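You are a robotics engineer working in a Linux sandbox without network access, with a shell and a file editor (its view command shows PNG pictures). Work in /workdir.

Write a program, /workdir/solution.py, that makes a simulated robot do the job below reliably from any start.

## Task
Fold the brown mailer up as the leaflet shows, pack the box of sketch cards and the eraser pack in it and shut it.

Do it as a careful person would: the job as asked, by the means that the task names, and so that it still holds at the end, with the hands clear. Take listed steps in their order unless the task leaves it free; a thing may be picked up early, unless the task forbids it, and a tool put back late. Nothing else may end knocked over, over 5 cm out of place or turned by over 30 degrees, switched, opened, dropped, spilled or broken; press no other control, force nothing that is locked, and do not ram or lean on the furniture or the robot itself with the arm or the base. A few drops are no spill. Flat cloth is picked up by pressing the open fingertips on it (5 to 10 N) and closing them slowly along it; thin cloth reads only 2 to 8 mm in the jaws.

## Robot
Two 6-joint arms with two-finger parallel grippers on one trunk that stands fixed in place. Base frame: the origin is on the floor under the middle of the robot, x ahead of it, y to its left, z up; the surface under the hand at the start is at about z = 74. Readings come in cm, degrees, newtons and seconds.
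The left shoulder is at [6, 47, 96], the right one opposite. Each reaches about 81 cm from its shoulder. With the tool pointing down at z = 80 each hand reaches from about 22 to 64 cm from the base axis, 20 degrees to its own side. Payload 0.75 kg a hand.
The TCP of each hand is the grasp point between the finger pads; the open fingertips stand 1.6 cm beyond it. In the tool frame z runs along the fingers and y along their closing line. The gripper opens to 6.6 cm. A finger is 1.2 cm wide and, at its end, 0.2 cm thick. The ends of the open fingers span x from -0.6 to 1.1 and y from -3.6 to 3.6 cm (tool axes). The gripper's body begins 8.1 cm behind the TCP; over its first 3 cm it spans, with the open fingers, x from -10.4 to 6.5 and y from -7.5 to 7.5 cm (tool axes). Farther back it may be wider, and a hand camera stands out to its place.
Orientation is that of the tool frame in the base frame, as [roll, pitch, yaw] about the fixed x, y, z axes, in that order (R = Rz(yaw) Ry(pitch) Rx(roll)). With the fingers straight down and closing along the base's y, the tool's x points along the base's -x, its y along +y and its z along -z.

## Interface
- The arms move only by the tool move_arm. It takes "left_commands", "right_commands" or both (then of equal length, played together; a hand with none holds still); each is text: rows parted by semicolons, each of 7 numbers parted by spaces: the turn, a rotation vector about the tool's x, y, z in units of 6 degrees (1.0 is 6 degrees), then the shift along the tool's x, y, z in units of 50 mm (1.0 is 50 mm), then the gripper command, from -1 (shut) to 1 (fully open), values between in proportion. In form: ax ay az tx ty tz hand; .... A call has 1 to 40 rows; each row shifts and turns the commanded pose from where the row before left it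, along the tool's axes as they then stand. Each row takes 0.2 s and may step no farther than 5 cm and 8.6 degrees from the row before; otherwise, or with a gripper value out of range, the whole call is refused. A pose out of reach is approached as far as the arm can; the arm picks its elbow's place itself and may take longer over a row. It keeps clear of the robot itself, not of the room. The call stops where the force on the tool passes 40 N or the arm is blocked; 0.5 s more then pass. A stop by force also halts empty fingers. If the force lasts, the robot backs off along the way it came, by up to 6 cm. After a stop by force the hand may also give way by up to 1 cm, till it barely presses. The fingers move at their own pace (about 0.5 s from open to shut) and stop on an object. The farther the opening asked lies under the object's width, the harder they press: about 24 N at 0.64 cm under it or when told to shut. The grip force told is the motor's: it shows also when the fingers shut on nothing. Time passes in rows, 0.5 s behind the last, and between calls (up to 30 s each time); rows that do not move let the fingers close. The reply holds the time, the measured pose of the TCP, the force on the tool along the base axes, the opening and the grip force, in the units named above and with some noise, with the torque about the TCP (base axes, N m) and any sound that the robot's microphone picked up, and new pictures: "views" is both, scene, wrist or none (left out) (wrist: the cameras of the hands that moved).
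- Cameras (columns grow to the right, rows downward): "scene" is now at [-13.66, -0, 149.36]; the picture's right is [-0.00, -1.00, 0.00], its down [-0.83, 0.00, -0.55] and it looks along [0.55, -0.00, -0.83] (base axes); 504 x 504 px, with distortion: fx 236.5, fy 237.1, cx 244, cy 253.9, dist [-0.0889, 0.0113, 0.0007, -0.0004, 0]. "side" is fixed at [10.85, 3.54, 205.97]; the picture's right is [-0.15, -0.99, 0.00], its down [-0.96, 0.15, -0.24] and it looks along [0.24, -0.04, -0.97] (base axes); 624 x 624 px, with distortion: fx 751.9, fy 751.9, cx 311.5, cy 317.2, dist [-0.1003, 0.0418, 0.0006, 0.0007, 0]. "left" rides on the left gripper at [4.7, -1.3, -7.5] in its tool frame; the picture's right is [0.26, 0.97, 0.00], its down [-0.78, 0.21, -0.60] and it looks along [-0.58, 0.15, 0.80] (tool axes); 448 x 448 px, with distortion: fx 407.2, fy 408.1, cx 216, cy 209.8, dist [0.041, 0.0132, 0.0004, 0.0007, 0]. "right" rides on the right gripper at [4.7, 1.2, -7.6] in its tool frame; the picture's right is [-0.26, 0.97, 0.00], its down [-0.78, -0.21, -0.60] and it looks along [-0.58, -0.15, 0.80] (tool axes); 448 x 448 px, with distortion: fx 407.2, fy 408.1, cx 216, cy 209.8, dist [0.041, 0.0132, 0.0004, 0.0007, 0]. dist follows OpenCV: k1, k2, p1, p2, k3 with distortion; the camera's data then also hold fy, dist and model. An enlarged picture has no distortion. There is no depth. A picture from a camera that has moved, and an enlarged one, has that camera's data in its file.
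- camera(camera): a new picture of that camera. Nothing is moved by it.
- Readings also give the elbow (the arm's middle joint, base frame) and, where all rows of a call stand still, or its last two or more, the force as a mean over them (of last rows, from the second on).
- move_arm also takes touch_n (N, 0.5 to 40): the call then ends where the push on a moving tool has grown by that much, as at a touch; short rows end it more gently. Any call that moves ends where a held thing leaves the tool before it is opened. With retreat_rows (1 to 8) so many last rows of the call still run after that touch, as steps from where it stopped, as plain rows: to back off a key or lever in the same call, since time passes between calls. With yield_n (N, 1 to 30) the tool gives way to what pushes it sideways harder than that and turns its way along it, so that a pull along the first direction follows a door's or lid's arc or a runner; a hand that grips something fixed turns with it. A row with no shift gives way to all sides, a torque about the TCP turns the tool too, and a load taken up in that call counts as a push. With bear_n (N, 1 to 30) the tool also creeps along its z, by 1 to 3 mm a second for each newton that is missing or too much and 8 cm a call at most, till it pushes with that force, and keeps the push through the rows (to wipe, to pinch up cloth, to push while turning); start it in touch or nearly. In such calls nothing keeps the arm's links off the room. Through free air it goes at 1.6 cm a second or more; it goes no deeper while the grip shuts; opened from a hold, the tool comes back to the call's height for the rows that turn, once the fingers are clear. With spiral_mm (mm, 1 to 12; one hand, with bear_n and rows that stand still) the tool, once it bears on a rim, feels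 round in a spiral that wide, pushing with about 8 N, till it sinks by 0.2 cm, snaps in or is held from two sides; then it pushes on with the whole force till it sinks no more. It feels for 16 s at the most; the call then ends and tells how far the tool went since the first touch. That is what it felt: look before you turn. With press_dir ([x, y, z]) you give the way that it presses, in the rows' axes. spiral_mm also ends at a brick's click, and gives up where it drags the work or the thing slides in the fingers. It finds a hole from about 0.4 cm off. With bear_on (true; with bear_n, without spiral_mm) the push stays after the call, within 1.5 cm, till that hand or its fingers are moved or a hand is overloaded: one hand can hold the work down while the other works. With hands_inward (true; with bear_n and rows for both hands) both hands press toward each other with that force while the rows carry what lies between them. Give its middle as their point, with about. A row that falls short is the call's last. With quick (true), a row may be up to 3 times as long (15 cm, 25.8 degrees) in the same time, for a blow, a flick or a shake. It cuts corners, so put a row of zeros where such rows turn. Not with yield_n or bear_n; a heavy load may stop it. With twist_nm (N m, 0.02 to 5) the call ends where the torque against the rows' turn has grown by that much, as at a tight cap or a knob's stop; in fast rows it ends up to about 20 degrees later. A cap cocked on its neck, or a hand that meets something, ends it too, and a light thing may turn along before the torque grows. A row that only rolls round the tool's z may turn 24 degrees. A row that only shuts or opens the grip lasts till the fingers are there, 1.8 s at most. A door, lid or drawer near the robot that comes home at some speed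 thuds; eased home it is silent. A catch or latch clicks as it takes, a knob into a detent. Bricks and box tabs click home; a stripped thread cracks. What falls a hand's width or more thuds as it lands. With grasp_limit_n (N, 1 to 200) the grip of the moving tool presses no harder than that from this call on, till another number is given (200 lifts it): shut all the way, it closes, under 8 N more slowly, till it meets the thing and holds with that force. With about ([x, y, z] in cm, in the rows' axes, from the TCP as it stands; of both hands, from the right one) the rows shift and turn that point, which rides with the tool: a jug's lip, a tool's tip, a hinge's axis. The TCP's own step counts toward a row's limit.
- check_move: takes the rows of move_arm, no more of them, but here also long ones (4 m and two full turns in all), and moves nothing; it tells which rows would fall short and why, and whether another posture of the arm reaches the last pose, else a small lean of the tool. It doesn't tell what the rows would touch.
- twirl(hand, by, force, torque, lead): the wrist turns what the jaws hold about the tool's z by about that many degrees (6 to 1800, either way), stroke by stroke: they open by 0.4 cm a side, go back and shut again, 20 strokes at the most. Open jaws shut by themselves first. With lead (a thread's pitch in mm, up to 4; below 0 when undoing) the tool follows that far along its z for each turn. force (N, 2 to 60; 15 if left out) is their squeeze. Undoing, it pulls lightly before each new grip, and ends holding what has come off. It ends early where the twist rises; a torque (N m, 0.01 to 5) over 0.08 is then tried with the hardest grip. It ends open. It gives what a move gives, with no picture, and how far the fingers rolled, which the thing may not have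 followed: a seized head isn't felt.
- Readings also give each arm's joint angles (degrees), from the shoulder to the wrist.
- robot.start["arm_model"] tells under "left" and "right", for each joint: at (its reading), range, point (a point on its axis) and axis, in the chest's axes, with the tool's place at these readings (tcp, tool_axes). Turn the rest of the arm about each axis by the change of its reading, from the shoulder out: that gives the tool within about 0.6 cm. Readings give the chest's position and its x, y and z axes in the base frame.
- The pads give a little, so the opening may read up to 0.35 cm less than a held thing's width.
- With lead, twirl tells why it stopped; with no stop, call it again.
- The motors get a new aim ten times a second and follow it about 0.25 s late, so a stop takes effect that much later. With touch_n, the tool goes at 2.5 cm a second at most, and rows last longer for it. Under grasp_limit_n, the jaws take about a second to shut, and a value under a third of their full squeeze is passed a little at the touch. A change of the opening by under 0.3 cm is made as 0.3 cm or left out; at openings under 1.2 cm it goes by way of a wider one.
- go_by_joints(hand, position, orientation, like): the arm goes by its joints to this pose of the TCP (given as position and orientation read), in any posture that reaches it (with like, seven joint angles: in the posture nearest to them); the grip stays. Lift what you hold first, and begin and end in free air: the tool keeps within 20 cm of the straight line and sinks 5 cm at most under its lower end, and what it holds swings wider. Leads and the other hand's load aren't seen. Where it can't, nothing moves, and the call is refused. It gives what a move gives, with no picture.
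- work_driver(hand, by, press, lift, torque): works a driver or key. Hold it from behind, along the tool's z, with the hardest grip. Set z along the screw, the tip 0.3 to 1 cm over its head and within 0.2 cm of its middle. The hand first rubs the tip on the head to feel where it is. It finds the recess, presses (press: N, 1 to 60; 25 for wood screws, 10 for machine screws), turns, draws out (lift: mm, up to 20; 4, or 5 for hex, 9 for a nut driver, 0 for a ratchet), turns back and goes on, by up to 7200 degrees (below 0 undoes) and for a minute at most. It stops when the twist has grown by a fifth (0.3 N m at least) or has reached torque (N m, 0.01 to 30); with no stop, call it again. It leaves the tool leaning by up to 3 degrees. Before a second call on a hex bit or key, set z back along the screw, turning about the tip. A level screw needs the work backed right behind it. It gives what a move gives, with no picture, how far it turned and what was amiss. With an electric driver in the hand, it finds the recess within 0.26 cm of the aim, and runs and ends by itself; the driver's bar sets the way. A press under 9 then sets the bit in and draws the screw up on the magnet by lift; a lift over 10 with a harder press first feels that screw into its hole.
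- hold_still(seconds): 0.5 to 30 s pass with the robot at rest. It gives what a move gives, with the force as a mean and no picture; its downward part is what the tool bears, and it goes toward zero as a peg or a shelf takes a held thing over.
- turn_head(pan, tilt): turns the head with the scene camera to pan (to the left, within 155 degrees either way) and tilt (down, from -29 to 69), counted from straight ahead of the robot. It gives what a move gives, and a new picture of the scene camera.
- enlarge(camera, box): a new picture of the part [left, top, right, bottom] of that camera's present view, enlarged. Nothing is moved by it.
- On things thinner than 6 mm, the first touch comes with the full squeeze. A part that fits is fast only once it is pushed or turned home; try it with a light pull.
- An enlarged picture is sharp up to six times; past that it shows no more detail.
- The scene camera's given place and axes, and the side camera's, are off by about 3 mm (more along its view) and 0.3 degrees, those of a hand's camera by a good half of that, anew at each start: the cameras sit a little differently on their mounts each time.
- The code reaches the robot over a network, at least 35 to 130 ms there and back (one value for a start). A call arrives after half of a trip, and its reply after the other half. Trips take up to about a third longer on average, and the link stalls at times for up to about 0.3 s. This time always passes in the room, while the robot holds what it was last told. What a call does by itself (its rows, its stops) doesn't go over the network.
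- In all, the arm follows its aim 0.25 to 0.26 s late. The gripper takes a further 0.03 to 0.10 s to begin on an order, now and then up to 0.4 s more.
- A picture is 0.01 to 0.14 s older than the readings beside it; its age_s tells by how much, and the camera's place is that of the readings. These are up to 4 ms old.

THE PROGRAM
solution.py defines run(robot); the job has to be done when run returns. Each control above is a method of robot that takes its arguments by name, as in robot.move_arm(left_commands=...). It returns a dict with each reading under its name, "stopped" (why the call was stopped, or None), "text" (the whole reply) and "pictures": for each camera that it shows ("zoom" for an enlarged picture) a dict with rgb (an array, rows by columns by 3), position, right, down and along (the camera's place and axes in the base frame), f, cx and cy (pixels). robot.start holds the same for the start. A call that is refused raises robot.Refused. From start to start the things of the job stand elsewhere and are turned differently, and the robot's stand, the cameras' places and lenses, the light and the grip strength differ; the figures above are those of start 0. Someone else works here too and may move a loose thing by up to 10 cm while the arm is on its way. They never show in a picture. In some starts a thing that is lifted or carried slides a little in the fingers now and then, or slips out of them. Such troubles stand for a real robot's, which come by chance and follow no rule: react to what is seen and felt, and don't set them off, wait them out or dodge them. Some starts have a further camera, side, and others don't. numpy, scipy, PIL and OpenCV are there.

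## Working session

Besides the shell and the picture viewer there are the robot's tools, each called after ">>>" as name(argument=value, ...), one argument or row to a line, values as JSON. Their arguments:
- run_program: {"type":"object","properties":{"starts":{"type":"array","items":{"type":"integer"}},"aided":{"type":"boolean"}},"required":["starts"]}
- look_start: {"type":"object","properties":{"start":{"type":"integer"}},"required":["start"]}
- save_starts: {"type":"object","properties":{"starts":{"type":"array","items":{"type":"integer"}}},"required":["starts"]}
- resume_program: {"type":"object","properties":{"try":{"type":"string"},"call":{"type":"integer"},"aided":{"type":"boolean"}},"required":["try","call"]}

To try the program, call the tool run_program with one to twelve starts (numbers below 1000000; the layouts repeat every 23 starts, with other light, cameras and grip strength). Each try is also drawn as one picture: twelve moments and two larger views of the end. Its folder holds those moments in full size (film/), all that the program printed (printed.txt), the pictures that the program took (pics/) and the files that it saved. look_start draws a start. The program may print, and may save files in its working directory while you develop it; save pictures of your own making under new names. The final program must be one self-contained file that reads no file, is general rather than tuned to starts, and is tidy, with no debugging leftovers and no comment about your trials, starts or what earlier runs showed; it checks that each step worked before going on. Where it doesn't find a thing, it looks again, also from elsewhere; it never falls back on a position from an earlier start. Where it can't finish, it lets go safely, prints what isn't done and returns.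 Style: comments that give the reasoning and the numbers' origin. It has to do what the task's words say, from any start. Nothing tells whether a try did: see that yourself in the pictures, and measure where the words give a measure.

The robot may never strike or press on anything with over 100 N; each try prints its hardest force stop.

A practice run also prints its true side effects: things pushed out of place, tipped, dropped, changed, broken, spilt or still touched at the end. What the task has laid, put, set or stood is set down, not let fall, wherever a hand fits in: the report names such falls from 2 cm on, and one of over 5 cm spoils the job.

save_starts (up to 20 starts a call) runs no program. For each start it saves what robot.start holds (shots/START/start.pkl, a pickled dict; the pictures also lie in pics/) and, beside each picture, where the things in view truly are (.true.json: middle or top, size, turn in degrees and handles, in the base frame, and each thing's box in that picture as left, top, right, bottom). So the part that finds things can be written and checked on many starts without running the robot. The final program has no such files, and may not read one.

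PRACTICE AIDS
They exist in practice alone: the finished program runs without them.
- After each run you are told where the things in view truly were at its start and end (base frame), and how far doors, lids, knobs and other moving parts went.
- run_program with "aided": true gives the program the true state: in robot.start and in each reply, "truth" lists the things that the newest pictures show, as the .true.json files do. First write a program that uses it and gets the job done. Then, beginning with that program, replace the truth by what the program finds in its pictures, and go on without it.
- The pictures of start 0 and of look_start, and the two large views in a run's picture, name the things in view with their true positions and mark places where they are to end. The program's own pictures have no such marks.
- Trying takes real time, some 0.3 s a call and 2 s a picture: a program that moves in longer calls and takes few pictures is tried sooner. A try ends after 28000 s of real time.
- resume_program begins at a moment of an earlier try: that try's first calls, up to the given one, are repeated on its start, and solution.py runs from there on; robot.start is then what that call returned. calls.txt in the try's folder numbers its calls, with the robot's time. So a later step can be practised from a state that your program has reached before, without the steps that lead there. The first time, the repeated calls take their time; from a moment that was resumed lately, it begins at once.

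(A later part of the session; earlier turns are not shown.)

```bash
cd /workdir && cat src/f_sight.py src/h_pack.py
```

```text
# ---------------------------------------------------------------------------
# Looking at the room, the mailer and the things to be packed
# ---------------------------------------------------------------------------

class Item:
    """A thing to be packed.

    side is the hand that takes it. tint and brightness, against the table's, tell it from the grey
    robot and the dark blue cup. waits is where it is set aside (x, y, yaw), clear of the hands' ways
    and handy for packing; goes is its place in the tray (u, v).
    """

    def __init__(self, name, size, side, tint, brightness, waits, goes):
        self.name, self.size, self.side = name, np.array(size), side
        self.tint, self.brightness = tint, brightness
        self.waits, self.goes = waits, goes
        self.pose, self.on_edge = None, False
        self.missed_at = None           # where a hand's camera last failed to see it

    def colour(self, view, palette):
        """1 where the view has the thing's tint, -1 where not."""
        return palette.tinted(view, self.tint, 0.62 * norm(self.tint))

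    def shape(self, on_edge):
        return self.size[[0, 2, 1]] if on_edge else self.size


def make_items():
    """They lie side by side in the tray, a finger's room apart, leaving 2.5 cm for each wing and 2 for the flap."""
    return (Item("the box of sketch cards", (9.2, 5.6, 1.8), RIGHT, GREY, 1.05, (50, -38, -25), (1.0, -2.4)),
            Item("the eraser pack", (5.6, 4.0, 1.8), LEFT, BLUE, 0.68, (27.5, 33, 80), (0.35, 3.4)))


# The creases that are fitted together; each group's first one carries the others.
GROUPS = ([[name] + [(name + " ear", s) for s in SIDES] for name in ("back", "front")]
          + [[("outer", s), ("inner", s)] for s in SIDES] + [["lid", "tuck"] + [("wing", s) for s in SIDES]])


class Sight(Setup):
    """Keeps the model true to the pictures."""

    def survey(self):
        """Measure where the table begins, and where the easel to the left and the leaflet behind the work stand."""
        view, palette = self.overview(), self.palettes[HEAD]
        blank = cv2.dilate(view.covered(outlines_of(frames_of(self.M, {}))).astype(np.uint8), np.ones((5, 5))) > 0
        wood = (palette.card(view) > 0) & ~blank
        # The easel and the leaflet's drawings are brown too, and are not to be taken for the mailer later.
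        self.backdrop = view, cv2.dilate(wood.astype(np.uint8), np.ones((4, 4)))

        def least(values, where, out_of_the_way):
            return float(values[where].min()) if where.any() else out_of_the_way

        easel = cv2.morphologyEx(from_above(view, wood), cv2.MORPH_OPEN, np.ones((5, 5))) > 0.5
        easel &= (GRID_X > 30) & (GRID_X < 57) & (GRID_Y > 15)
        self.easel_y = least(GRID_Y, easel, 70.0)
        self.easel_x = least(GRID_X, easel & (GRID_Y < self.easel_y + 8), 85.0)
        white = from_above(view, (palette.tinted(view, GREY) > 0) & (view.bright > 1.2 * palette.bright))
        white = (white * (GRID_Y < self.easel_y)).sum(1) * GRID > 20        # wider than the things to be packed
        self.leaflet_x = least(GRID_X[:, 0], white & (GRID_X[:, 0] > 55), 85.0)
        green = from_above(view, (palette.tinted(view) > 0) & (view.bright > 0.6 * palette.bright))
        self.table_x = least(GRID_X[:, 0], (green * (GRID_Y > 15)).sum(1) * GRID > 12, 0.0)

    def room(self, P):
        """How far the nearest of some points keeps from the easel, the things beside it and the leaflet.

        Each is taken as a box of its size, counted from the easel's near right corner.
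        """
        x, y, z = (P - [self.easel_x, self.easel_y, TABLE]).T
        return min(np.maximum.reduce([-x, x - 13, -y, z - 4.5]).min(),          # the easel's foot
                   np.maximum.reduce([7.5 - x, x - 12, -y, z - 16.5]).min(),    # its board
                   np.maximum.reduce([-13 - x, 9 - y, z - 6.5]).min(),          # the cup before it
                   np.maximum(22 - y, z - 7).min(),                             # what lies farther left
                   (self.leaflet_x + 0.3 * z - P[:, 0]).min())                  # the leaflet leans back

    def card_evidence(self, M, angles, margin=3.5):
        view, palette = self.zoom(np.vstack(outlines_of(frames_of(M, angles))), margin), self.palettes[HEAD]
        return Evidence(view, palette.card(view), palette.clear(view) & ~view.borrowed(*self.backdrop), M[:3, 3])

    def misfit(self, evidence, M, angles):
        """The area of card that shows beside the model, and of table that shows within it, by over 4 mm."""
        view, palette = evidence.view, self.palettes[HEAD]
        covered = view.covered(outlines_of(frames_of(M, angles))).astype(np.uint8)
        slack = np.ones((2 * round(0.4 * evidence.scale) + 1,) * 2)
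        wrong = (cv2.dilate(covered, slack) == 0) & (palette.card(view) > 0) \
            | (cv2.erode(covered, slack) > 0) & (palette.tinted(view) > 0)
        return (wrong & evidence.known).sum() / evidence.scale ** 2

    def stand_aside(self, by):
        """Move the hands outward (or inward) from their parking places, as they may hide something."""
        self.park()
        self.arms.move({s: shifted(self.parked(s), [2, s * by, 5]) for s in SIDES})

    def look(self, creases=()):
        """Measure the mailer's pose and angles anew.

        Where the model does not fit to within half an ear's area, look wider, doubt all creases,
        and at last look with the hands elsewhere.
        """
        M, angles = self.M, self.angles
        for aside in (0, 10):
            if aside:
                self.stand_aside(aside)
            for margin, groups in ((3.5, [creases]), (3.5, [creases]), (16, GROUPS), (3.5, GROUPS)):
                evidence, before = self.card_evidence(M, angles, margin), M
                for group in groups:
                    M, angles = fit_mailer(evidence, M, angles, group)
                if margin < 5 and norm(M[:3, 3] - before[:3, 3]) < 2.5 and self.misfit(evidence, M, angles) < 15:
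                    self.M, self.angles = M, angles
                    return
        raise Trouble("the mailer is not in a shape that is recognised")

    def expect_unmoved(self):
        """Someone may have moved the mailer while the hands were on their way, unless one of them holds it down."""
        if not any(hand.push.any() for hand in self.arms.hands.values()):
            M, gain = fit_pose(self.card_evidence(self.M, self.angles), self.M, self.angles)
            if gain > 10 and (norm(M[:3, 3] - self.M[:3, 3]) > 0.7 or abs(yaw_of(inv(self.M) @ M)) > 3.5):
                raise Trouble("the mailer has been moved")

    def in_tray(self, A):
        u, v, _ = (inv(self.M) @ A)[:3, 3]
        return self.angles["front"] > 60 and abs(u) < HALF_U and abs(v) < HALF_V

    def search_views(self, side):
        """Ever other views of the table, with their cameras: the head's, then a hand's, which sees behind the lid."""
        yield HEAD, self.overview()
        for aside in (10, -9):
            self.stand_aside(aside)
            yield HEAD, self.overview()
        for s in (side, -side):
            for x, y, spin in ((32, 27, 0), (42, 24, -60)):
                way = self.arms[s].swing(pose([x, s * y, TABLE + 30], aim(s, 5, 0, spin)))
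                yield s, self.hand_view(s, self.arms.move({s: way}, free=True, views="wrist"))
            self.park()

    def find(self, item):
        """Note where a thing lies: roughly by its colour in a map of the table, then finely by its edges."""
        for tries, (camera, view) in enumerate(self.search_views(item.side)):
            palette = self.palettes[camera]
            seen = (item.colour(view, palette) > 0) & (view.bright > item.brightness * palette.bright)
            seen = from_above(view, seen, TABLE + item.size[2])
            seen *= (GRID_X > PLATE_X + 3) & (GRID_X < self.leaflet_x - 1.5)
            seen *= (GRID_Y < self.easel_y - 1) | (GRID_X < self.easel_x)
            A, score = seek(seen, [(CORNERS * item.size)[FACES[-1], :2]], range(0, 180, 15))
            # In full view a thing scores 0.6 to 0.9. The tray's walls may hide half of it; a hand can make way.
            if score > (0.25 if tries or self.in_tray(A) else 0.55):
                break
        else:
            raise Trouble("%s was not found" % item.name)
        if camera == HEAD:
            view = self.zoom(A[:3, 3], 12)
        known = palette.clear(view)
        if self.in_tray(A):
            A = shifted(A, CARD * Z)
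            known &= ~view.covered([outlines_of(frames_of(self.M, self.angles))[NAMES.index("front")]])
        evidence = Evidence(view, item.colour(view, palette), known, A[:3, 3])
        fits = [(*fit_box(evidence, moved(A, [0, 0, yaw]), item.shape(on_edge)), on_edge)
                for on_edge in (False, True) for yaw in (0, 60, 120)]
        item.pose, _, item.on_edge = max(fits, key=lambda fit: fit[1] - 4 * fit[2])     # in doubt, it lies flat
        if tries:
            self.park()

    def close_look(self, item):
        """A thing's pose as the hand above it sees it: the open fingers clear the box of cards by only 5 mm."""
        view, palette = self.hand_view(item.side), self.palettes[item.side]
        evidence = Evidence(view, item.colour(view, palette), palette.clear(view), item.pose[:3, 3])
        A, score = fit_box(evidence, item.pose, item.shape(item.on_edge))
        if score > 0.4 * item.shape(item.on_edge)[:2].prod() and norm(A[:3, 3] - item.pose[:3, 3]) < 2 \
                and abs(yaw_of(inv(item.pose) @ A)) < 15:
            return A
        if item.missed_at is not None and norm(item.missed_at - item.pose[:3, 3]) < 0.7:
            return item.pose            # the scene camera has found it there again: a wall hides it from the hand
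        item.missed_at = item.pose[:3, 3]
        raise Trouble("%s is not where it was seen" % item.name)


# ---------------------------------------------------------------------------
# Moving the two things that are to be packed
# ---------------------------------------------------------------------------

# The outermost corners of a hand, from its fingertips: the fingers' rail, the two cameras and the wrist.
BODY = np.array([(x, y * way, z) for way in SIDES for x, y, z in (
    (1.9, 7.5, -8.9), (-1.9, 7.5, -8.9), (-10.5, 2.2, -11.2), (-11.7, 2.2, -13.7), (6.4, 2.4, -9.8),
    (0, 3.8, -16), (3.8 * way, 0, -22), (0, 3.8, -22))])
FINGERS = np.array([(x, y * way, z) for way in SIDES for x, y, z in (
    (0, 3.5, 0), (2, 5.7, -5.3), (-2.3, 5.7, -5.3))])
WRIST = 21.55                           # from the fingertips to the wrist's axis, by the arm model
REACH = 58.5                            # from a shoulder to its wrist, short of a stretched elbow
PACKING_LEAN = -14                      # keeps the hand's camera off the open lid
CARRY = 1.2                             # things travel so low that a slip does no harm


def item_grip(yaw, lean):
    """The hand's pose in the frame of a thing on the table; it takes it 0.8 cm above the table."""
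    return pose([0, 0, 0.8], turn(Z, yaw) @ aim(LEFT, 0, lean, 180))


def viewpoint(T):
    """From here the hand's camera has in view what the fingers are to touch at T."""
    return T @ pose([1.5, 0, -5])


def toppling(A, toward):
    """The drag on the top of a thing that stands on its edge at A which lays it flat."""
    return 3 * A[:3, 1] * np.sign(A[:3, 1] @ toward)


class Pack(Fold):
    """Takes the things out of the blank's way, and later into the tray."""

    def leeway(self, side, poses):
        """How well a hand can follow the poses: the least of its margins, each about in cm."""
        hand = self.arms[side]
        q = hand.posture(poses[0])
        least = np.inf
        for T in poses:
            q = hand.inverse(T, q)
            P, wrist = apply(T, BODY), apply(T, -WRIST * Z)
            forearm = wrist + 10 * unit(hand.points[1] + 30 * Z - wrist) - 3 * Z
            u, v, w = apply(inv(self.M), P).T
            height = 22 if self.angles["back"] > 10 else 0                          # of the open lid
            least = min(least, np.minimum(q - hand.limits[:, 0], hand.limits[:, 1] - q).min() / 4,
                        q[4] / 4 - 1,                                               # a straight wrist flips over
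                        REACH + 1.5 - norm(wrist - hand.points[1]),
                        P[:, 2].min() - TABLE - 1,
                        np.maximum(P[:, 0] - PLATE_X, P[:, 2] - PLATE_TOP).min() + 0.8,
                        np.hypot(P[:, 0] - 6, np.abs(P[:, 1]) - 47).min() - 8,      # the arms' own feet
                        self.room(np.vstack([P, apply(T, FINGERS), forearm])) + 0.5,
                        np.maximum.reduce([np.abs(u - HALF_U) - 2, np.abs(v) - 13, w - height]).min())
        return least

    def carry_way(self, A, B, yaw):
        """A thing's poses from A to B, turning by yaw; it first goes sideways where the easel is in the way."""
        corner = np.array([self.easel_x - 9, self.easel_y - 10])
        a, b = A[:2, 3], B[:2, 3]
        round_easel = a[0] > corner[0] > b[0] and np.interp(self.easel_x, (b[0], a[0]), (b[1], a[1])) > corner[1] + 3
        via = np.array([corner[0], min(a[1], corner[1] + 3)]) if round_easel else (a + b) / 2
        # The turn comes late, away from whatever stands where the thing lay.
        return [flat_pose(*blend(f, [(0, *a), (0.4, *via), (0.8, *b)]), TABLE + CARRY,
                          yaw_of(A) + yaw * max(0, (f - 0.3) / 0.7)) for f in np.linspace(0, 1, 11)]

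    def on_wall(self, T):
        """Whether the open fingers, on their way down to T, would meet the tray's walls."""
        u, v, _ = np.abs(apply(inv(self.M) @ T, FINGERS)).T
        return bool(self.latched) and np.maximum(u - HALF_U, v - HALF_V).min() < 0.5

    def plan(self, item, B, grips, packing=False):
        """The best grip and way to take a thing to B; None if there is none.

        Either end may be ahead; unless it is for packing, the thing may also arrive slewed.
        """
        A, best = item.pose, (np.inf, None)
        for yaw, lean in grips:
            G = item_grip(yaw, lean)
            T = A @ G
            if self.on_wall(T) or self.leeway(item.side, [shifted(viewpoint(T), 5 * Z), viewpoint(T), T]) < 1.5:
                continue
            for slew in (0,) if packing else (0, 45, -45, 90):
                least = (yaw_of(B) + slew - yaw_of(A) + 90) % 180 - 90
                for turned in (least, least - 180, least + 180):
                    way = self.carry_way(A, B, turned)
                    cost = abs(turned) / 60 + abs(lean) / 10 + abs(slew) / 4 + 0.5 * (yaw % 180 > 0)
                    if packing and (way[-1] @ G)[:3, 0] @ B[:3, 0] < 0:
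                        continue            # the hand fits into the tray only the one way round
                    if not packing and norm(A[:2, 3] - B[:2, 3]) < 3 and abs(turned) < 15:
                        continue            # this would change nothing
                    if cost < best[0]:
                        margin = min(self.leeway(item.side, [W @ G for W in way]),
                                     self.room(np.vstack([apply(W, CORNERS * item.size) for W in way[1:]])) + 1)
                        cost += 3 * max(0, 3.5 - margin)
                        if margin > 1.5 and cost < best[0]:
                            best = cost, (G, way)
        return best[1]

    def pick(self, item, G):
        """Take a thing with the grip G; on the way down, the hand's sideways miss is made good."""
        side, hand = item.side, self.arms[item.side]
        self.come({side: [shifted(viewpoint(item.pose @ G), 5 * Z), viewpoint(item.pose @ G)]}, OPEN)
        T = self.close_look(item) @ G
        self.arms.move({side: [shifted(T, 3.5 * Z), shifted(T, 1.8 * Z)]}, speed=0.8, rest=1)
        T = shifted(T, hand.lag * [1, 1, 0])
        self.arms.move({side: [shifted(T, 1.5 * Z), T]}, speed=0.5, rest=1)
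        if hand.lag[2] < -0.5:
            raise Trouble("a finger came down on %s" % item.name)
        self.arms.move({}, grip={side: 0}, grasp_limit_n=12)        # light cartons: half the full squeeze
        self.held_width = item.size[1] if abs(G[1, 1]) > 0.5 else item.size[0]
        self.expect_held(item)
        self.arms.carrying = side

    def expect_held(self, item):
        """The pads give by up to 0.35 cm."""
        if abs(self.arms[item.side].width - self.held_width) > 0.45:
            self.arms.carrying = None
            raise Trouble("%s is not in the fingers" % item.name)

    def put(self, item, T, spare=OPEN):
        """Set a held thing down with the hand at T, open the fingers by spare, and go."""
        side = item.side
        self.arms.move({side: [T, T]}, push={side: [0 * Z, -2 * Z]}, speed=0.5, rest=1)
        self.arms.carrying = None
        self.arms.move({}, grip={side: min(OPEN, self.arms[side].width + spare)}, push={side: 0 * Z},
                       grasp_limit_n=200, rest=2)
        self.leave({side: [T @ pose(-2.5 * Z), T @ pose(-11 * Z)]})

    def slide(self, item, by):
        """Drag a thing that cannot be taken, with the shut fingertips on its top."""
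        side, top = item.side, apply(item.pose, item.shape(item.on_edge)[2] * Z)
        away = np.degrees(np.arctan2(*(top - self.arms[side].points[1])[1::-1]))

        def way(R):
            T = pose(top, R)
            return [shifted(viewpoint(T), 4 * Z), viewpoint(T), T, shifted(T, by)]

        ways = [way(turn(Z, away + bearing) @ aim(side, 0, -lean, spin))
                for lean in (0, 15, 28, 40) for bearing in (0, -25, 25) for spin in (0, 90, 180, -90)]
        margins = [min(3.0, self.leeway(side, poses)) for poses in ways]
        if max(margins) < 1:
            raise Trouble("%s is out of reach" % item.name)
        *above, first, last = ways[int(np.argmax(margins))]
        self.come({side: above}, 0)
        self.close_look(item)
        self.arms.move({side: [shifted(first, 0.5 * Z), first, first]}, push={side: [0 * Z, 0 * Z, -5 * Z]}, speed=0.6)
        self.arms.move({side: last}, speed=0.6)
        self.unhold(side)

    def slide_inside(self, item):
        """Drag a thing that lies amiss in the tray to its place; the other hand keeps the tray from going along."""
        A = inv(self.M) @ item.pose
        side, by = LEFT if A[1, 3] > 0 else RIGHT, [*item.goes, CARD] - A[:3, 3]
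        if item.on_edge:
            by = toppling(A, -A[:3, 3])
        first = pose(apply(A, item.shape(item.on_edge)[2] * Z), aim(side, 15, -16, 90))     # clear of lid and walls
        self.hold_rim(-side, -2, 8.95)
        self.hold(side, self.M @ first, force=5)
        self.arms.move({side: self.M @ shifted(first, by)}, speed=0.6)
        self.unhold(side)
        self.unhold(-side)

    def waiting_place(self, item):
        """Where a thing is out of the way of the blank and the hands, and handy for packing."""
        x, y, yaw = item.waits
        outline = np.vstack(outlines_of(frames_of(self.M, self.angles)))
        beside = item.side * outline[np.abs(outline[:, 0] - x) < 8, 1]
        y = item.side * max(item.side * (y + self.lane), beside.max(initial=0) + 5.5)
        return flat_pose(max(x, self.table_x + 4), y, TABLE, yaw)

    def set_aside(self, item):
        """Take a thing to its waiting place, or first get it to where and how it can be taken."""
        at = item.pose[:3, 3]
        by_tray = self.latched and norm(at - self.M[:3, 3]) < 18
        # It has more room away from the tray, or else toward the middle of the hand's range.
        freer = unit(at - self.M[:3, 3] if by_tray else [40, item.side * 16, TABLE] - at)
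        if item.on_edge:
            return self.slide(item, toppling(item.pose, freer))
        yaws = range(0, 360, 90 if item.size[0] < OPEN - 0.6 else 180)
        grips = [(yaw, lean) for yaw in yaws for lean in (0, -15, 15, -30, 30)]
        plan = self.plan(item, self.waiting_place(item), grips)
        if plan is None:
            return self.slide(item, 7 * freer)
        G, way = plan
        self.pick(item, G)
        self.arms.move({item.side: [W @ G for W in way]}, speed=2)
        self.expect_held(item)
        self.put(item, shifted(way[-1] @ G, -CARRY * Z))

    def pack(self, item):
        """Carry a thing low to the side of the tray, over its wall, and down to its floor."""
        side, inside = item.side, self.M @ pose([*item.goes, CARD])
        if self.in_tray(item.pose):
            return self.slide_inside(item)
        grips = [(0, PACKING_LEAN), (180, PACKING_LEAN)]
        plan = None if item.on_edge else self.plan(item, self.M @ pose([-2, side * 17, 0]), grips, packing=True)
        if plan is None:
            return self.set_aside(item)
        G, way = plan
        beside, inside = way[-1] @ G, inside @ item_grip(0, PACKING_LEAN)
        entry = shifted(inside, self.along(side, 0.2 - item.goes[0], 0, 0))       # midway between front wall and lid
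        over = [shifted(beside, (6.7 - CARRY) * Z), shifted(entry, 6.5 * Z), shifted(entry, 5.8 * Z)]
        self.pick(item, G)
        self.arms.move({side: [W @ G for W in way]}, speed=2)
        self.expect_held(item)
        self.expect_unmoved()
        self.arms.move({side: over + [shifted(entry, 3 * Z), shifted(inside, 1.5 * Z)]}, speed=1.3)
        self.expect_held(item)
        if self.arms[side].lag[2] < -1.3:           # it has come down on a wall
            self.arms.move({side: over[::-1] + [beside]}, speed=1.5)
            raise Trouble("%s did not go in" % item.name)
        self.put(item, inside, spare=0.7)           # the open fingers have little room between the walls
```

```bash
cd /workdir && cat src/i_lid.py src/j_job.py src/z_run.py; cat dev/mk.sh dev/final.sh dev/sub.py dev/brief.sh; ls dev
```

```text
# ---------------------------------------------------------------------------
# Shutting the lid. Wings and tuck flap are bent no more than needed, since it
# is their spring against the walls that keeps the lid down.
# ---------------------------------------------------------------------------

def leaning(back):
    """A left hand whose fingers close along u; it leans out, away from the hand that holds the box."""
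    return turn(Y, back) @ aim(LEFT, np.interp(back, (-25, 0), (14, 24)), 0, -90)


class Lid(Pack):
    """Folds the tuck flap and the wings, and shuts the lid."""

    def bend_flap(self, side):
        """Pinch the tuck flap by its end and turn it in; from 118 degrees it springs back to half of that."""
        first, peak = self.angles["tuck"], 118

        @noted(self, lambda bend: {"tuck": bend})
        def at(bend):
            F = panel_frames({**self.angles, "tuck": bend})["tuck"]
            return self.M @ mirrored(side, F @ pose([TUCK_U + 2.5, 6.0, CARD / 2], edgewise(1, 35)))

        self.hold_rim(-side, -2, 8.95)
        self.come({side: [at(first) @ pose(-7 * Z), at(first) @ pose(-4 * Z)]}, 3.5)
        self.arms.move({side: at(first)}, speed=1.2)
        self.pinch(side)
        self.arms.move({side: [at(b) for b in steps(first, peak) + steps(peak, 58)]}, speed=0.8)
        self.arms.move({}, grip={side: 3}, rest=1)
        self.leave({side: [at(58) @ pose(-7 * Z)]})
        self.unhold(-side)
        self.angles["tuck"] = 57

    def wings_in(self, goal):
        """Pinch both wings, turn them in and lower the lid by them, till the side walls keep them in.

        At a lid angle of 58 degrees the fingers are just above the walls; let go, the lid rises to about 30.
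        """
        wing, lid, low = ("wing", LEFT), self.angles["lid"], 58
        bent = {s: self.angles["wing", s] for s in SIDES}

        @noted(self, lambda side, bend, lid: {("wing", side): bend, "lid": lid})
        def at(side, bend, lid):
            tip = folded(wing, {**self.angles, "lid": lid, wing: bend}, 18.7, WING_V + 3.0)
            F = panel_frames({**self.angles, "lid": lid, wing: min(bend, 85)})[wing]      # the hands must not meet
            return self.M @ mirrored(side, pose(tip, F[:3, :3] @ edgewise(-1, -53 - 0.25 * lid)))

        self.come({s: [at(s, bent[s], lid) @ pose(-7 * Z), at(s, bent[s], lid) @ pose(-4 * Z)] for s in SIDES}, 3.5)
        self.arms.move({s: at(s, bent[s], lid) for s in SIDES}, speed=1.2)
        self.pinch(*SIDES)
        self.M = goal           # the wrists need room between the box and the robot
        self.arms.move({s: at(s, bent[s], 0) for s in SIDES}, speed=0.6)
        self.arms.move({s: [at(s, b, 0) for b in np.linspace(bent[s], 92, 11)] for s in SIDES}, speed=0.6)
        self.expect_card(*SIDES)
        lids = steps(0, low)
        # The lid's crease resists more the farther it is bent.
        loads = [-np.interp(a, (0, 20, 50), (0, 2, 4)) * self.along(LEFT, cos(a + 22), 0, sin(a + 22)) for a in lids]
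        self.arms.move({s: [at(s, 92, a) for a in lids] for s in SIDES}, push={s: loads for s in SIDES}, speed=0.6)
        self.robot.hold_still(seconds=SET_TIME)
        self.arms.move({}, push={s: 0 * Z for s in SIDES})
        self.arms.move({}, grip={s: 1.6 for s in SIDES}, rest=1)
        out = {s: at(s, 92, low) @ pose(-3.5 * Z) for s in SIDES}
        self.leave({s: [out[s], shifted(out[s], self.along(s, 0, 6, 2))] for s in SIDES})
        self.angles.update({"lid": 30, "tuck": 48, **{("wing", s): 79 for s in SIDES}})

    def spots(self, lid, bend, radius):
        """Where the two fingers touch the outer faces of lid and flap."""
        angles = {**self.angles, "lid": lid, "tuck": bend}
        return folded("lid", angles, TUCK_U - 3, 2, -CARD / 2), folded("tuck", angles, TUCK_U + radius, 2, -CARD / 2)

    def on_lid(self, side, lid, opening=5.5):
        """The hand with one finger on the lid and the other clear in front of the box."""
        T = pose(self.spots(lid, 90, 3)[0], leaning(np.interp(lid, (73, 80, 90), (-22, -15, -12))))
        return self.M @ mirrored(side, finger(T, opening, X))

    def tuck_in(self, side):
        """Take the corner between lid and flap in the fingers, steer the flap behind the front wall and press down.

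        The flap's tip passes the wall's top at a lid angle of 67 degrees, and has to be bent by 101 then;
        a bend of 118 leaves the finger 1 cm to spare.
        """
        lid, bend, hand = self.angles["lid"], self.angles["tuck"], self.arms[side]
        level = max(52, lid)            # here the flap still swings clear of the wall
        trim = np.zeros(3)

        def gap(*state):
            return min(6.2, norm(np.subtract(*self.spots(*state))))

        @noted(self, lambda lid, bend, radius: {"lid": lid, "tuck": bend})
        def at(*state):
            A, B = self.spots(*state)
            lean = min(np.interp(state[0], (30, 52), (-6, 4)), np.degrees(np.arctan2(B[2] - A[2], A[0] - B[0])))
            return shifted(self.M @ mirrored(side, finger(pose(B, leaning(lean)), gap(*state), -X)), trim)

        def go(states, inward, down):
            """The creases' resistance varies, so the hand's miss is made good in the next move."""
            self.arms.move({side: [at(*p) for p in states]}, grip={side: [gap(*p) for p in states]},
                           push={side: self.along(side, inward, 0, -down)}, speed=0.5)
            self.expect_at(side, within=2)
            trim[:] = np.clip(hand.lag, [0, 0, -0.3], [0.8, 0, 1.2])

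        start = at(lid, bend, 1.2)
        self.come({side: [shifted(start, 3.5 * Z), shifted(start, 1.2 * Z)]}, gap(lid, bend, 1.2))
        self.arms.move({side: [start, start]}, push={side: [0 * Z, -3 * Z]}, speed=0.5)
        go([(a, bend + 25, 1.2) for a in steps(lid, level, 7)], 0, 3)       # the finger's push bends the flap on
        level = min(62, level + 7 * trim[2])        # a hand that is 1 cm low has the lid 7 degrees farther down
        self.angles.update({"lid": level, "tuck": bend + 18, **{("wing", s): 88 for s in SIDES}})
        # Only now is the lid low enough for the other hand; the box may have slid by 1 cm meanwhile.
        self.hold_rim(-side, -0.5, 9.15)
        self.M, _ = fit_mailer(self.card_evidence(self.M, self.angles), self.M, self.angles, ())
        go([(level, bend + 22, 2.4), (level, bend + 22, 3.4)], 0, 2)
        go([(level, b, 3.4) for b in steps(bend + 22, 118, 8)], 1.8, 2)
        go([(a, 118, 3.4) for a in steps(level, 64, 5)], 1, 3.5)
        go([(a, 114, 3.4) for a in steps(64, 73, 4)], 0, 5.5)
        # The flap's finger rises before it opens, or it would catch on the front wall.
        self.arms.move({side: [shifted(self.on_lid(side, 73, opening), trim * Z) for opening in (3.8, 5.5)]},
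                       grip={side: [3.8, 5.5]}, speed=0.5)
        self.press_lid(side, 73)
        self.unhold(-side)
        self.unhold(side)

    def press_lid(self, side, first):
        """Press the lid home from the angle first, and keep it there till its crease has set."""
        lids = steps(first, 90, 6)
        self.arms.move({side: [self.on_lid(side, a) for a in lids]}, speed=0.4, rest=2,
                       push={side: [-np.interp(a, (80, 90), (5, 9)) * Z for a in lids]})
        self.angles.update({"lid": 90, "tuck": 90})
        self.expect_at(side, within=1.3)
        self.robot.hold_still(seconds=SET_TIME)

    def raise_lid(self, side):
        """The flap has come down outside the front wall: hook the shut fingers under its edge and lift the lid by it.

        The flap straightens under the load; the wings' friction keeps the lid where it is left.
        """
        top, R = 46, aim(side, 50, 0, 0)

        @noted(self, lambda lid, *more: {"lid": lid, "tuck": 10})
        def at(lid, v=5.5):
            """Leaning as they do, the fingers meet the flap's edge 2.5 cm above their tips."""
            u, _, w = folded("tuck", {**self.angles, "lid": lid, "tuck": 10}, TUCK_U + 2.4, 0)
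            return self.place(side, u, v, w - 2.5, R)

        under = self.place(side, -HALF_U - 2, 5.5, 2.5, R)
        self.hold_rim(-side, -0.5, 9.15)
        self.come({side: [shifted(under, self.along(side, 0, 7, 9)), shifted(under, self.along(side, 0, 5, 1))]}, 0)
        self.arms.move({side: [under] + [at(a) for a in steps(max(80, self.angles["lid"]), top, 7)]}, speed=0.6)
        self.leave({side: [at(top + 12, 10), at(top + 12, 13)]}, speed=1.5)
        self.unhold(-side)
        self.angles.update({"lid": top + 4, "tuck": 45})

    def press_again(self, side):
        """The flap is in, but the lid stands proud."""
        start = self.on_lid(side, self.angles["lid"])
        self.come({side: [shifted(start, 5 * Z), shifted(start, 1.2 * Z)]}, 5.5)
        self.press_lid(side, self.angles["lid"])
        self.unhold(side)


# ---------------------------------------------------------------------------
# The job, in the leaflet's order
# ---------------------------------------------------------------------------

WORK_X = 39.5           # here the hands clear both the robot's plate and the easel
SHUTTING_PLACE = flat_pose(47.5, -1.5, TABLE, 0)        # leaves the wrists room between the box and the robot


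class Job(Lid):
    """Chooses each step by the shape that the mailer is seen in."""

    def until(self, done, step, creases=(), tries=7):
        """Repeat a step till a new look shows it done; creases are those that it may have moved."""
        for _ in range(tries):
            if done():
                return
            try:
                step()
            except Trouble as trouble:
                print("Looking again, as %s." % trouble)
                self.withdraw()
            self.look(creases)
        if not done():
            raise Trouble("a step did not work in %d tries" % tries)

    def station(self, x):
        """The mailer square to the robot, at the distance x."""
        return flat_pose(x, self.lane, TABLE, 0)

    def bring(self, goal):
        """Get the mailer square to the robot, where both hands have room; tells whether it had to be moved."""
        def there():
            return norm(self.M[:3, 3] - goal[:3, 3]) < 1.6 and abs(yaw_of(self.M)) < 4.5

        astray = not there()
        self.until(there, lambda: self.drag(goal), tries=4)
        return astray

    def clear_away(self, item):
        def waits():
            self.find(item)
            A, B = item.pose, self.waiting_place(item)
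            return norm(A[:2, 3] - B[:2, 3]) < 3 and not item.on_edge

        self.until(waits, lambda: self.set_aside(item))

    def stand_wall(self, name, x, then):
        """Raise a wall at the station x and set it at the station then; both hands can take it from 55 degrees on."""
        def step():
            self.bring(self.station(x if self.angles[name] < 50 or abs(self.M[0, 3] - then) > 2 else then))
            if self.angles[name] >= 55:
                return self.set_wall(name, self.station(then))
            if self.angles[name] < 6:
                self.pry_ear(RIGHT, name)
            self.raise_wall(RIGHT, name)

        self.until(lambda: self.angles[name] > 85, step, [name] + [(name + " ear", s) for s in SIDES])

    def fold_ears(self, side):
        def open_ears():
            return [name for name in END if self.angles[name + " ear", side] < 78]

        def step():
            self.bring(self.station(WORK_X))
            self.hold_floor(-side)
            for name in open_ears():
                self.fold_ear(side, name)
            self.unhold(-side)

        self.until(lambda: not open_ears(), step, [(name + " ear", side) for name in END])

    def lock_side(self, side):
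        """From 27 degrees on, a side wall's edge is high enough for the hand that rolls it."""
        def step():
            self.bring(self.station(WORK_X))
            (self.lift_side if self.angles["outer", side] < 27 else self.roll_side)(side)

        self.until(lambda: self.locked(side) and self.angles["rim", side] + self.angles["inner", side] > 165,
                   step, [("outer", side), ("inner", side)])

    def pack_item(self, item):
        def packed():
            self.find(item)
            u, v, _ = apply(inv(self.M) @ item.pose, CORNERS * item.size).T
            # It has to lie flat, and clear of where the wings and the flap come down.
            return not item.on_edge and np.abs(v).max() < 8.0 and -4.8 < u.min() and u.max() < 6.4

        def step():
            if self.bring(self.station(WORK_X)):
                self.find(item)         # it may have gone along
            self.pack(item)

        self.until(packed, step)

    def shut(self):
        def wings_held():
            return self.angles["lid"] > 18 and min(self.angles["wing", s] for s in SIDES) > 65

        def flap_inside():
            u, _, w = folded("tuck", self.angles, 27.3, 0)      # its tip
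            return u > -HALF_U - 0.6 and w < 4.8

        def step():
            if flap_inside():
                self.press_again(RIGHT)
            elif wings_held():
                self.bring(SHUTTING_PLACE)
                # Beyond 62 degrees the flap can no longer swing in over the front wall.
                (self.raise_lid if self.angles["lid"] > 62 else self.tuck_in)(RIGHT)
            elif self.angles["tuck"] < 35:
                self.bring(self.station(WORK_X))
                self.bend_flap(RIGHT)
            else:
                if norm(self.M[:3, 3] - SHUTTING_PLACE[:3, 3]) > 2:
                    self.bring(self.station(WORK_X))
                self.wings_in(SHUTTING_PLACE)

        self.until(lambda: self.angles["lid"] > 87 and flap_inside(), step,
                   ["lid", "tuck"] + [("wing", s) for s in SIDES], tries=9)

    def prepare(self):
        self.calibrate()
        self.survey()
        # The work stays on the robot's middle line, or right of it where the easel stands near.
        self.lane = float(np.clip(self.easel_y - 34, -5.5, 0))
        self.first_x = float(np.clip(self.M[0, 3] + 1, 32.5, 34))       # the flat lid must stop short of the leaflet

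    def stages(self):
        """The things are first taken out of the way: they lie where the hands have to work."""
        items = make_items()
        return ([("finding the mailer", self.prepare)]
                + [("setting %s aside" % item.name, partial(self.clear_away, item)) for item in items]
                + [("standing the back wall up", lambda: self.stand_wall("back", self.first_x, 35.5)),
                   ("standing the front wall up", lambda: self.stand_wall("front", WORK_X, WORK_X))]
                + [("folding the %s ears in" % NAME[s], partial(self.fold_ears, s)) for s in SIDES]
                + [("rolling the %s wall in" % NAME[s], partial(self.lock_side, s)) for s in SIDES]
                + [("packing %s" % item.name, partial(self.pack_item, item)) for item in items]
                + [("shutting the lid", self.shut)])


def run(robot):
    job = Job(robot)
    stages = job.stages()
    for k, (_, stage) in enumerate(stages):
        try:
            stage()
        except Exception as trouble:        # whatever it is, the hands have to let go and get clear
                job.withdraw()
            print("Stopped, as %s. Not done: %s." % (trouble, "; ".join(what for what, _ in stages[k:])))
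            return
    print("The mailer is folded, packed and shut.")
#!/bin/bash
# build a development solution.py from src/*, the harness and the experiment on stdin
cd /workdir; cat src/[a-y]_*.py dev/harness.py - > solution.py; python3 -m py_compile solution.py; rm -rf __pycache__
#!/bin/bash
# build the final solution.py
cd /workdir; cat src/*.py | grep -v '^ *@noted(' > solution.py; python3 -m py_compile solution.py; rm -rf __pycache__
awk 'length>120{print FNR": "length}' solution.py; wc -l solution.py
def sub(f,a,b,n=1):
    p='/workdir/src/'+f; s=open(p).read(); assert s.count(a)==n,(f,a,s.count(a)); open(p,'w').write(s.replace(a,b))
#!/bin/bash
# brief.sh NNN : troubles, and looks that are far off the truth or fit badly
cd /workdir; python3 - "$1" <<'PY'
import sys,glob,re
for d in sorted(glob.glob('runs/%s_*'%sys.argv[1])):
    L=open(d+'/log.txt').read().split('\n'); out=[]; st=''; looks=0
    for k,l in enumerate(L):
        if l.startswith('===='): st=l.split()[-1]; looks=0
        if l.startswith('M '): print('==',d[5:],l)
        if l.startswith(('!!','UNMOVED')): print('  s'+st,l[:150],'<',L[k-1].strip()[:110] if 'done' not in l else '')
        if l.startswith('LOOK'):
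            looks+=1
            m=re.search(r'err \((\S+) (\S+) (\S+)\)',l); mis=eval(re.search(r'misfit (\[.*?\])',l).group(1))
            far=[x for x in re.findall(r'(\w+)=(-?\d+)/(-?\d+)',l) if abs(int(x[1])-int(x[2]))>12 and not(st=='11' and x[0][:2] in('Wg','In','FE','BE') and looks>2)]
            if m and (max(abs(float(m.group(1))),abs(float(m.group(2))))>.45 or abs(float(m.group(3)))>1.5) or len(mis)!=1 or mis[0]>10 or far or looks>{'3':4,'4':3,'5':1,'6':1,'7':2,'8':2,'9':1,'10':1,'11':3}.get(st,2): print('  s'+st,l[:170])
PY
an1.py
an2.py
an3.py
an4.py
an5.py
brief.sh
cal.pkl
data.py
dry.py
dry_all.py
exp_lid.py
exp_pack.py
exp_shut.py
fake.py
final.sh
flatfit.py
harness.py
layouts.py
lib0.py
lib1.py
lid.sh
log.sh
mk.sh
model.py
mont.py
plan.py
rect.py
show.py
sub.py
vt.py
```

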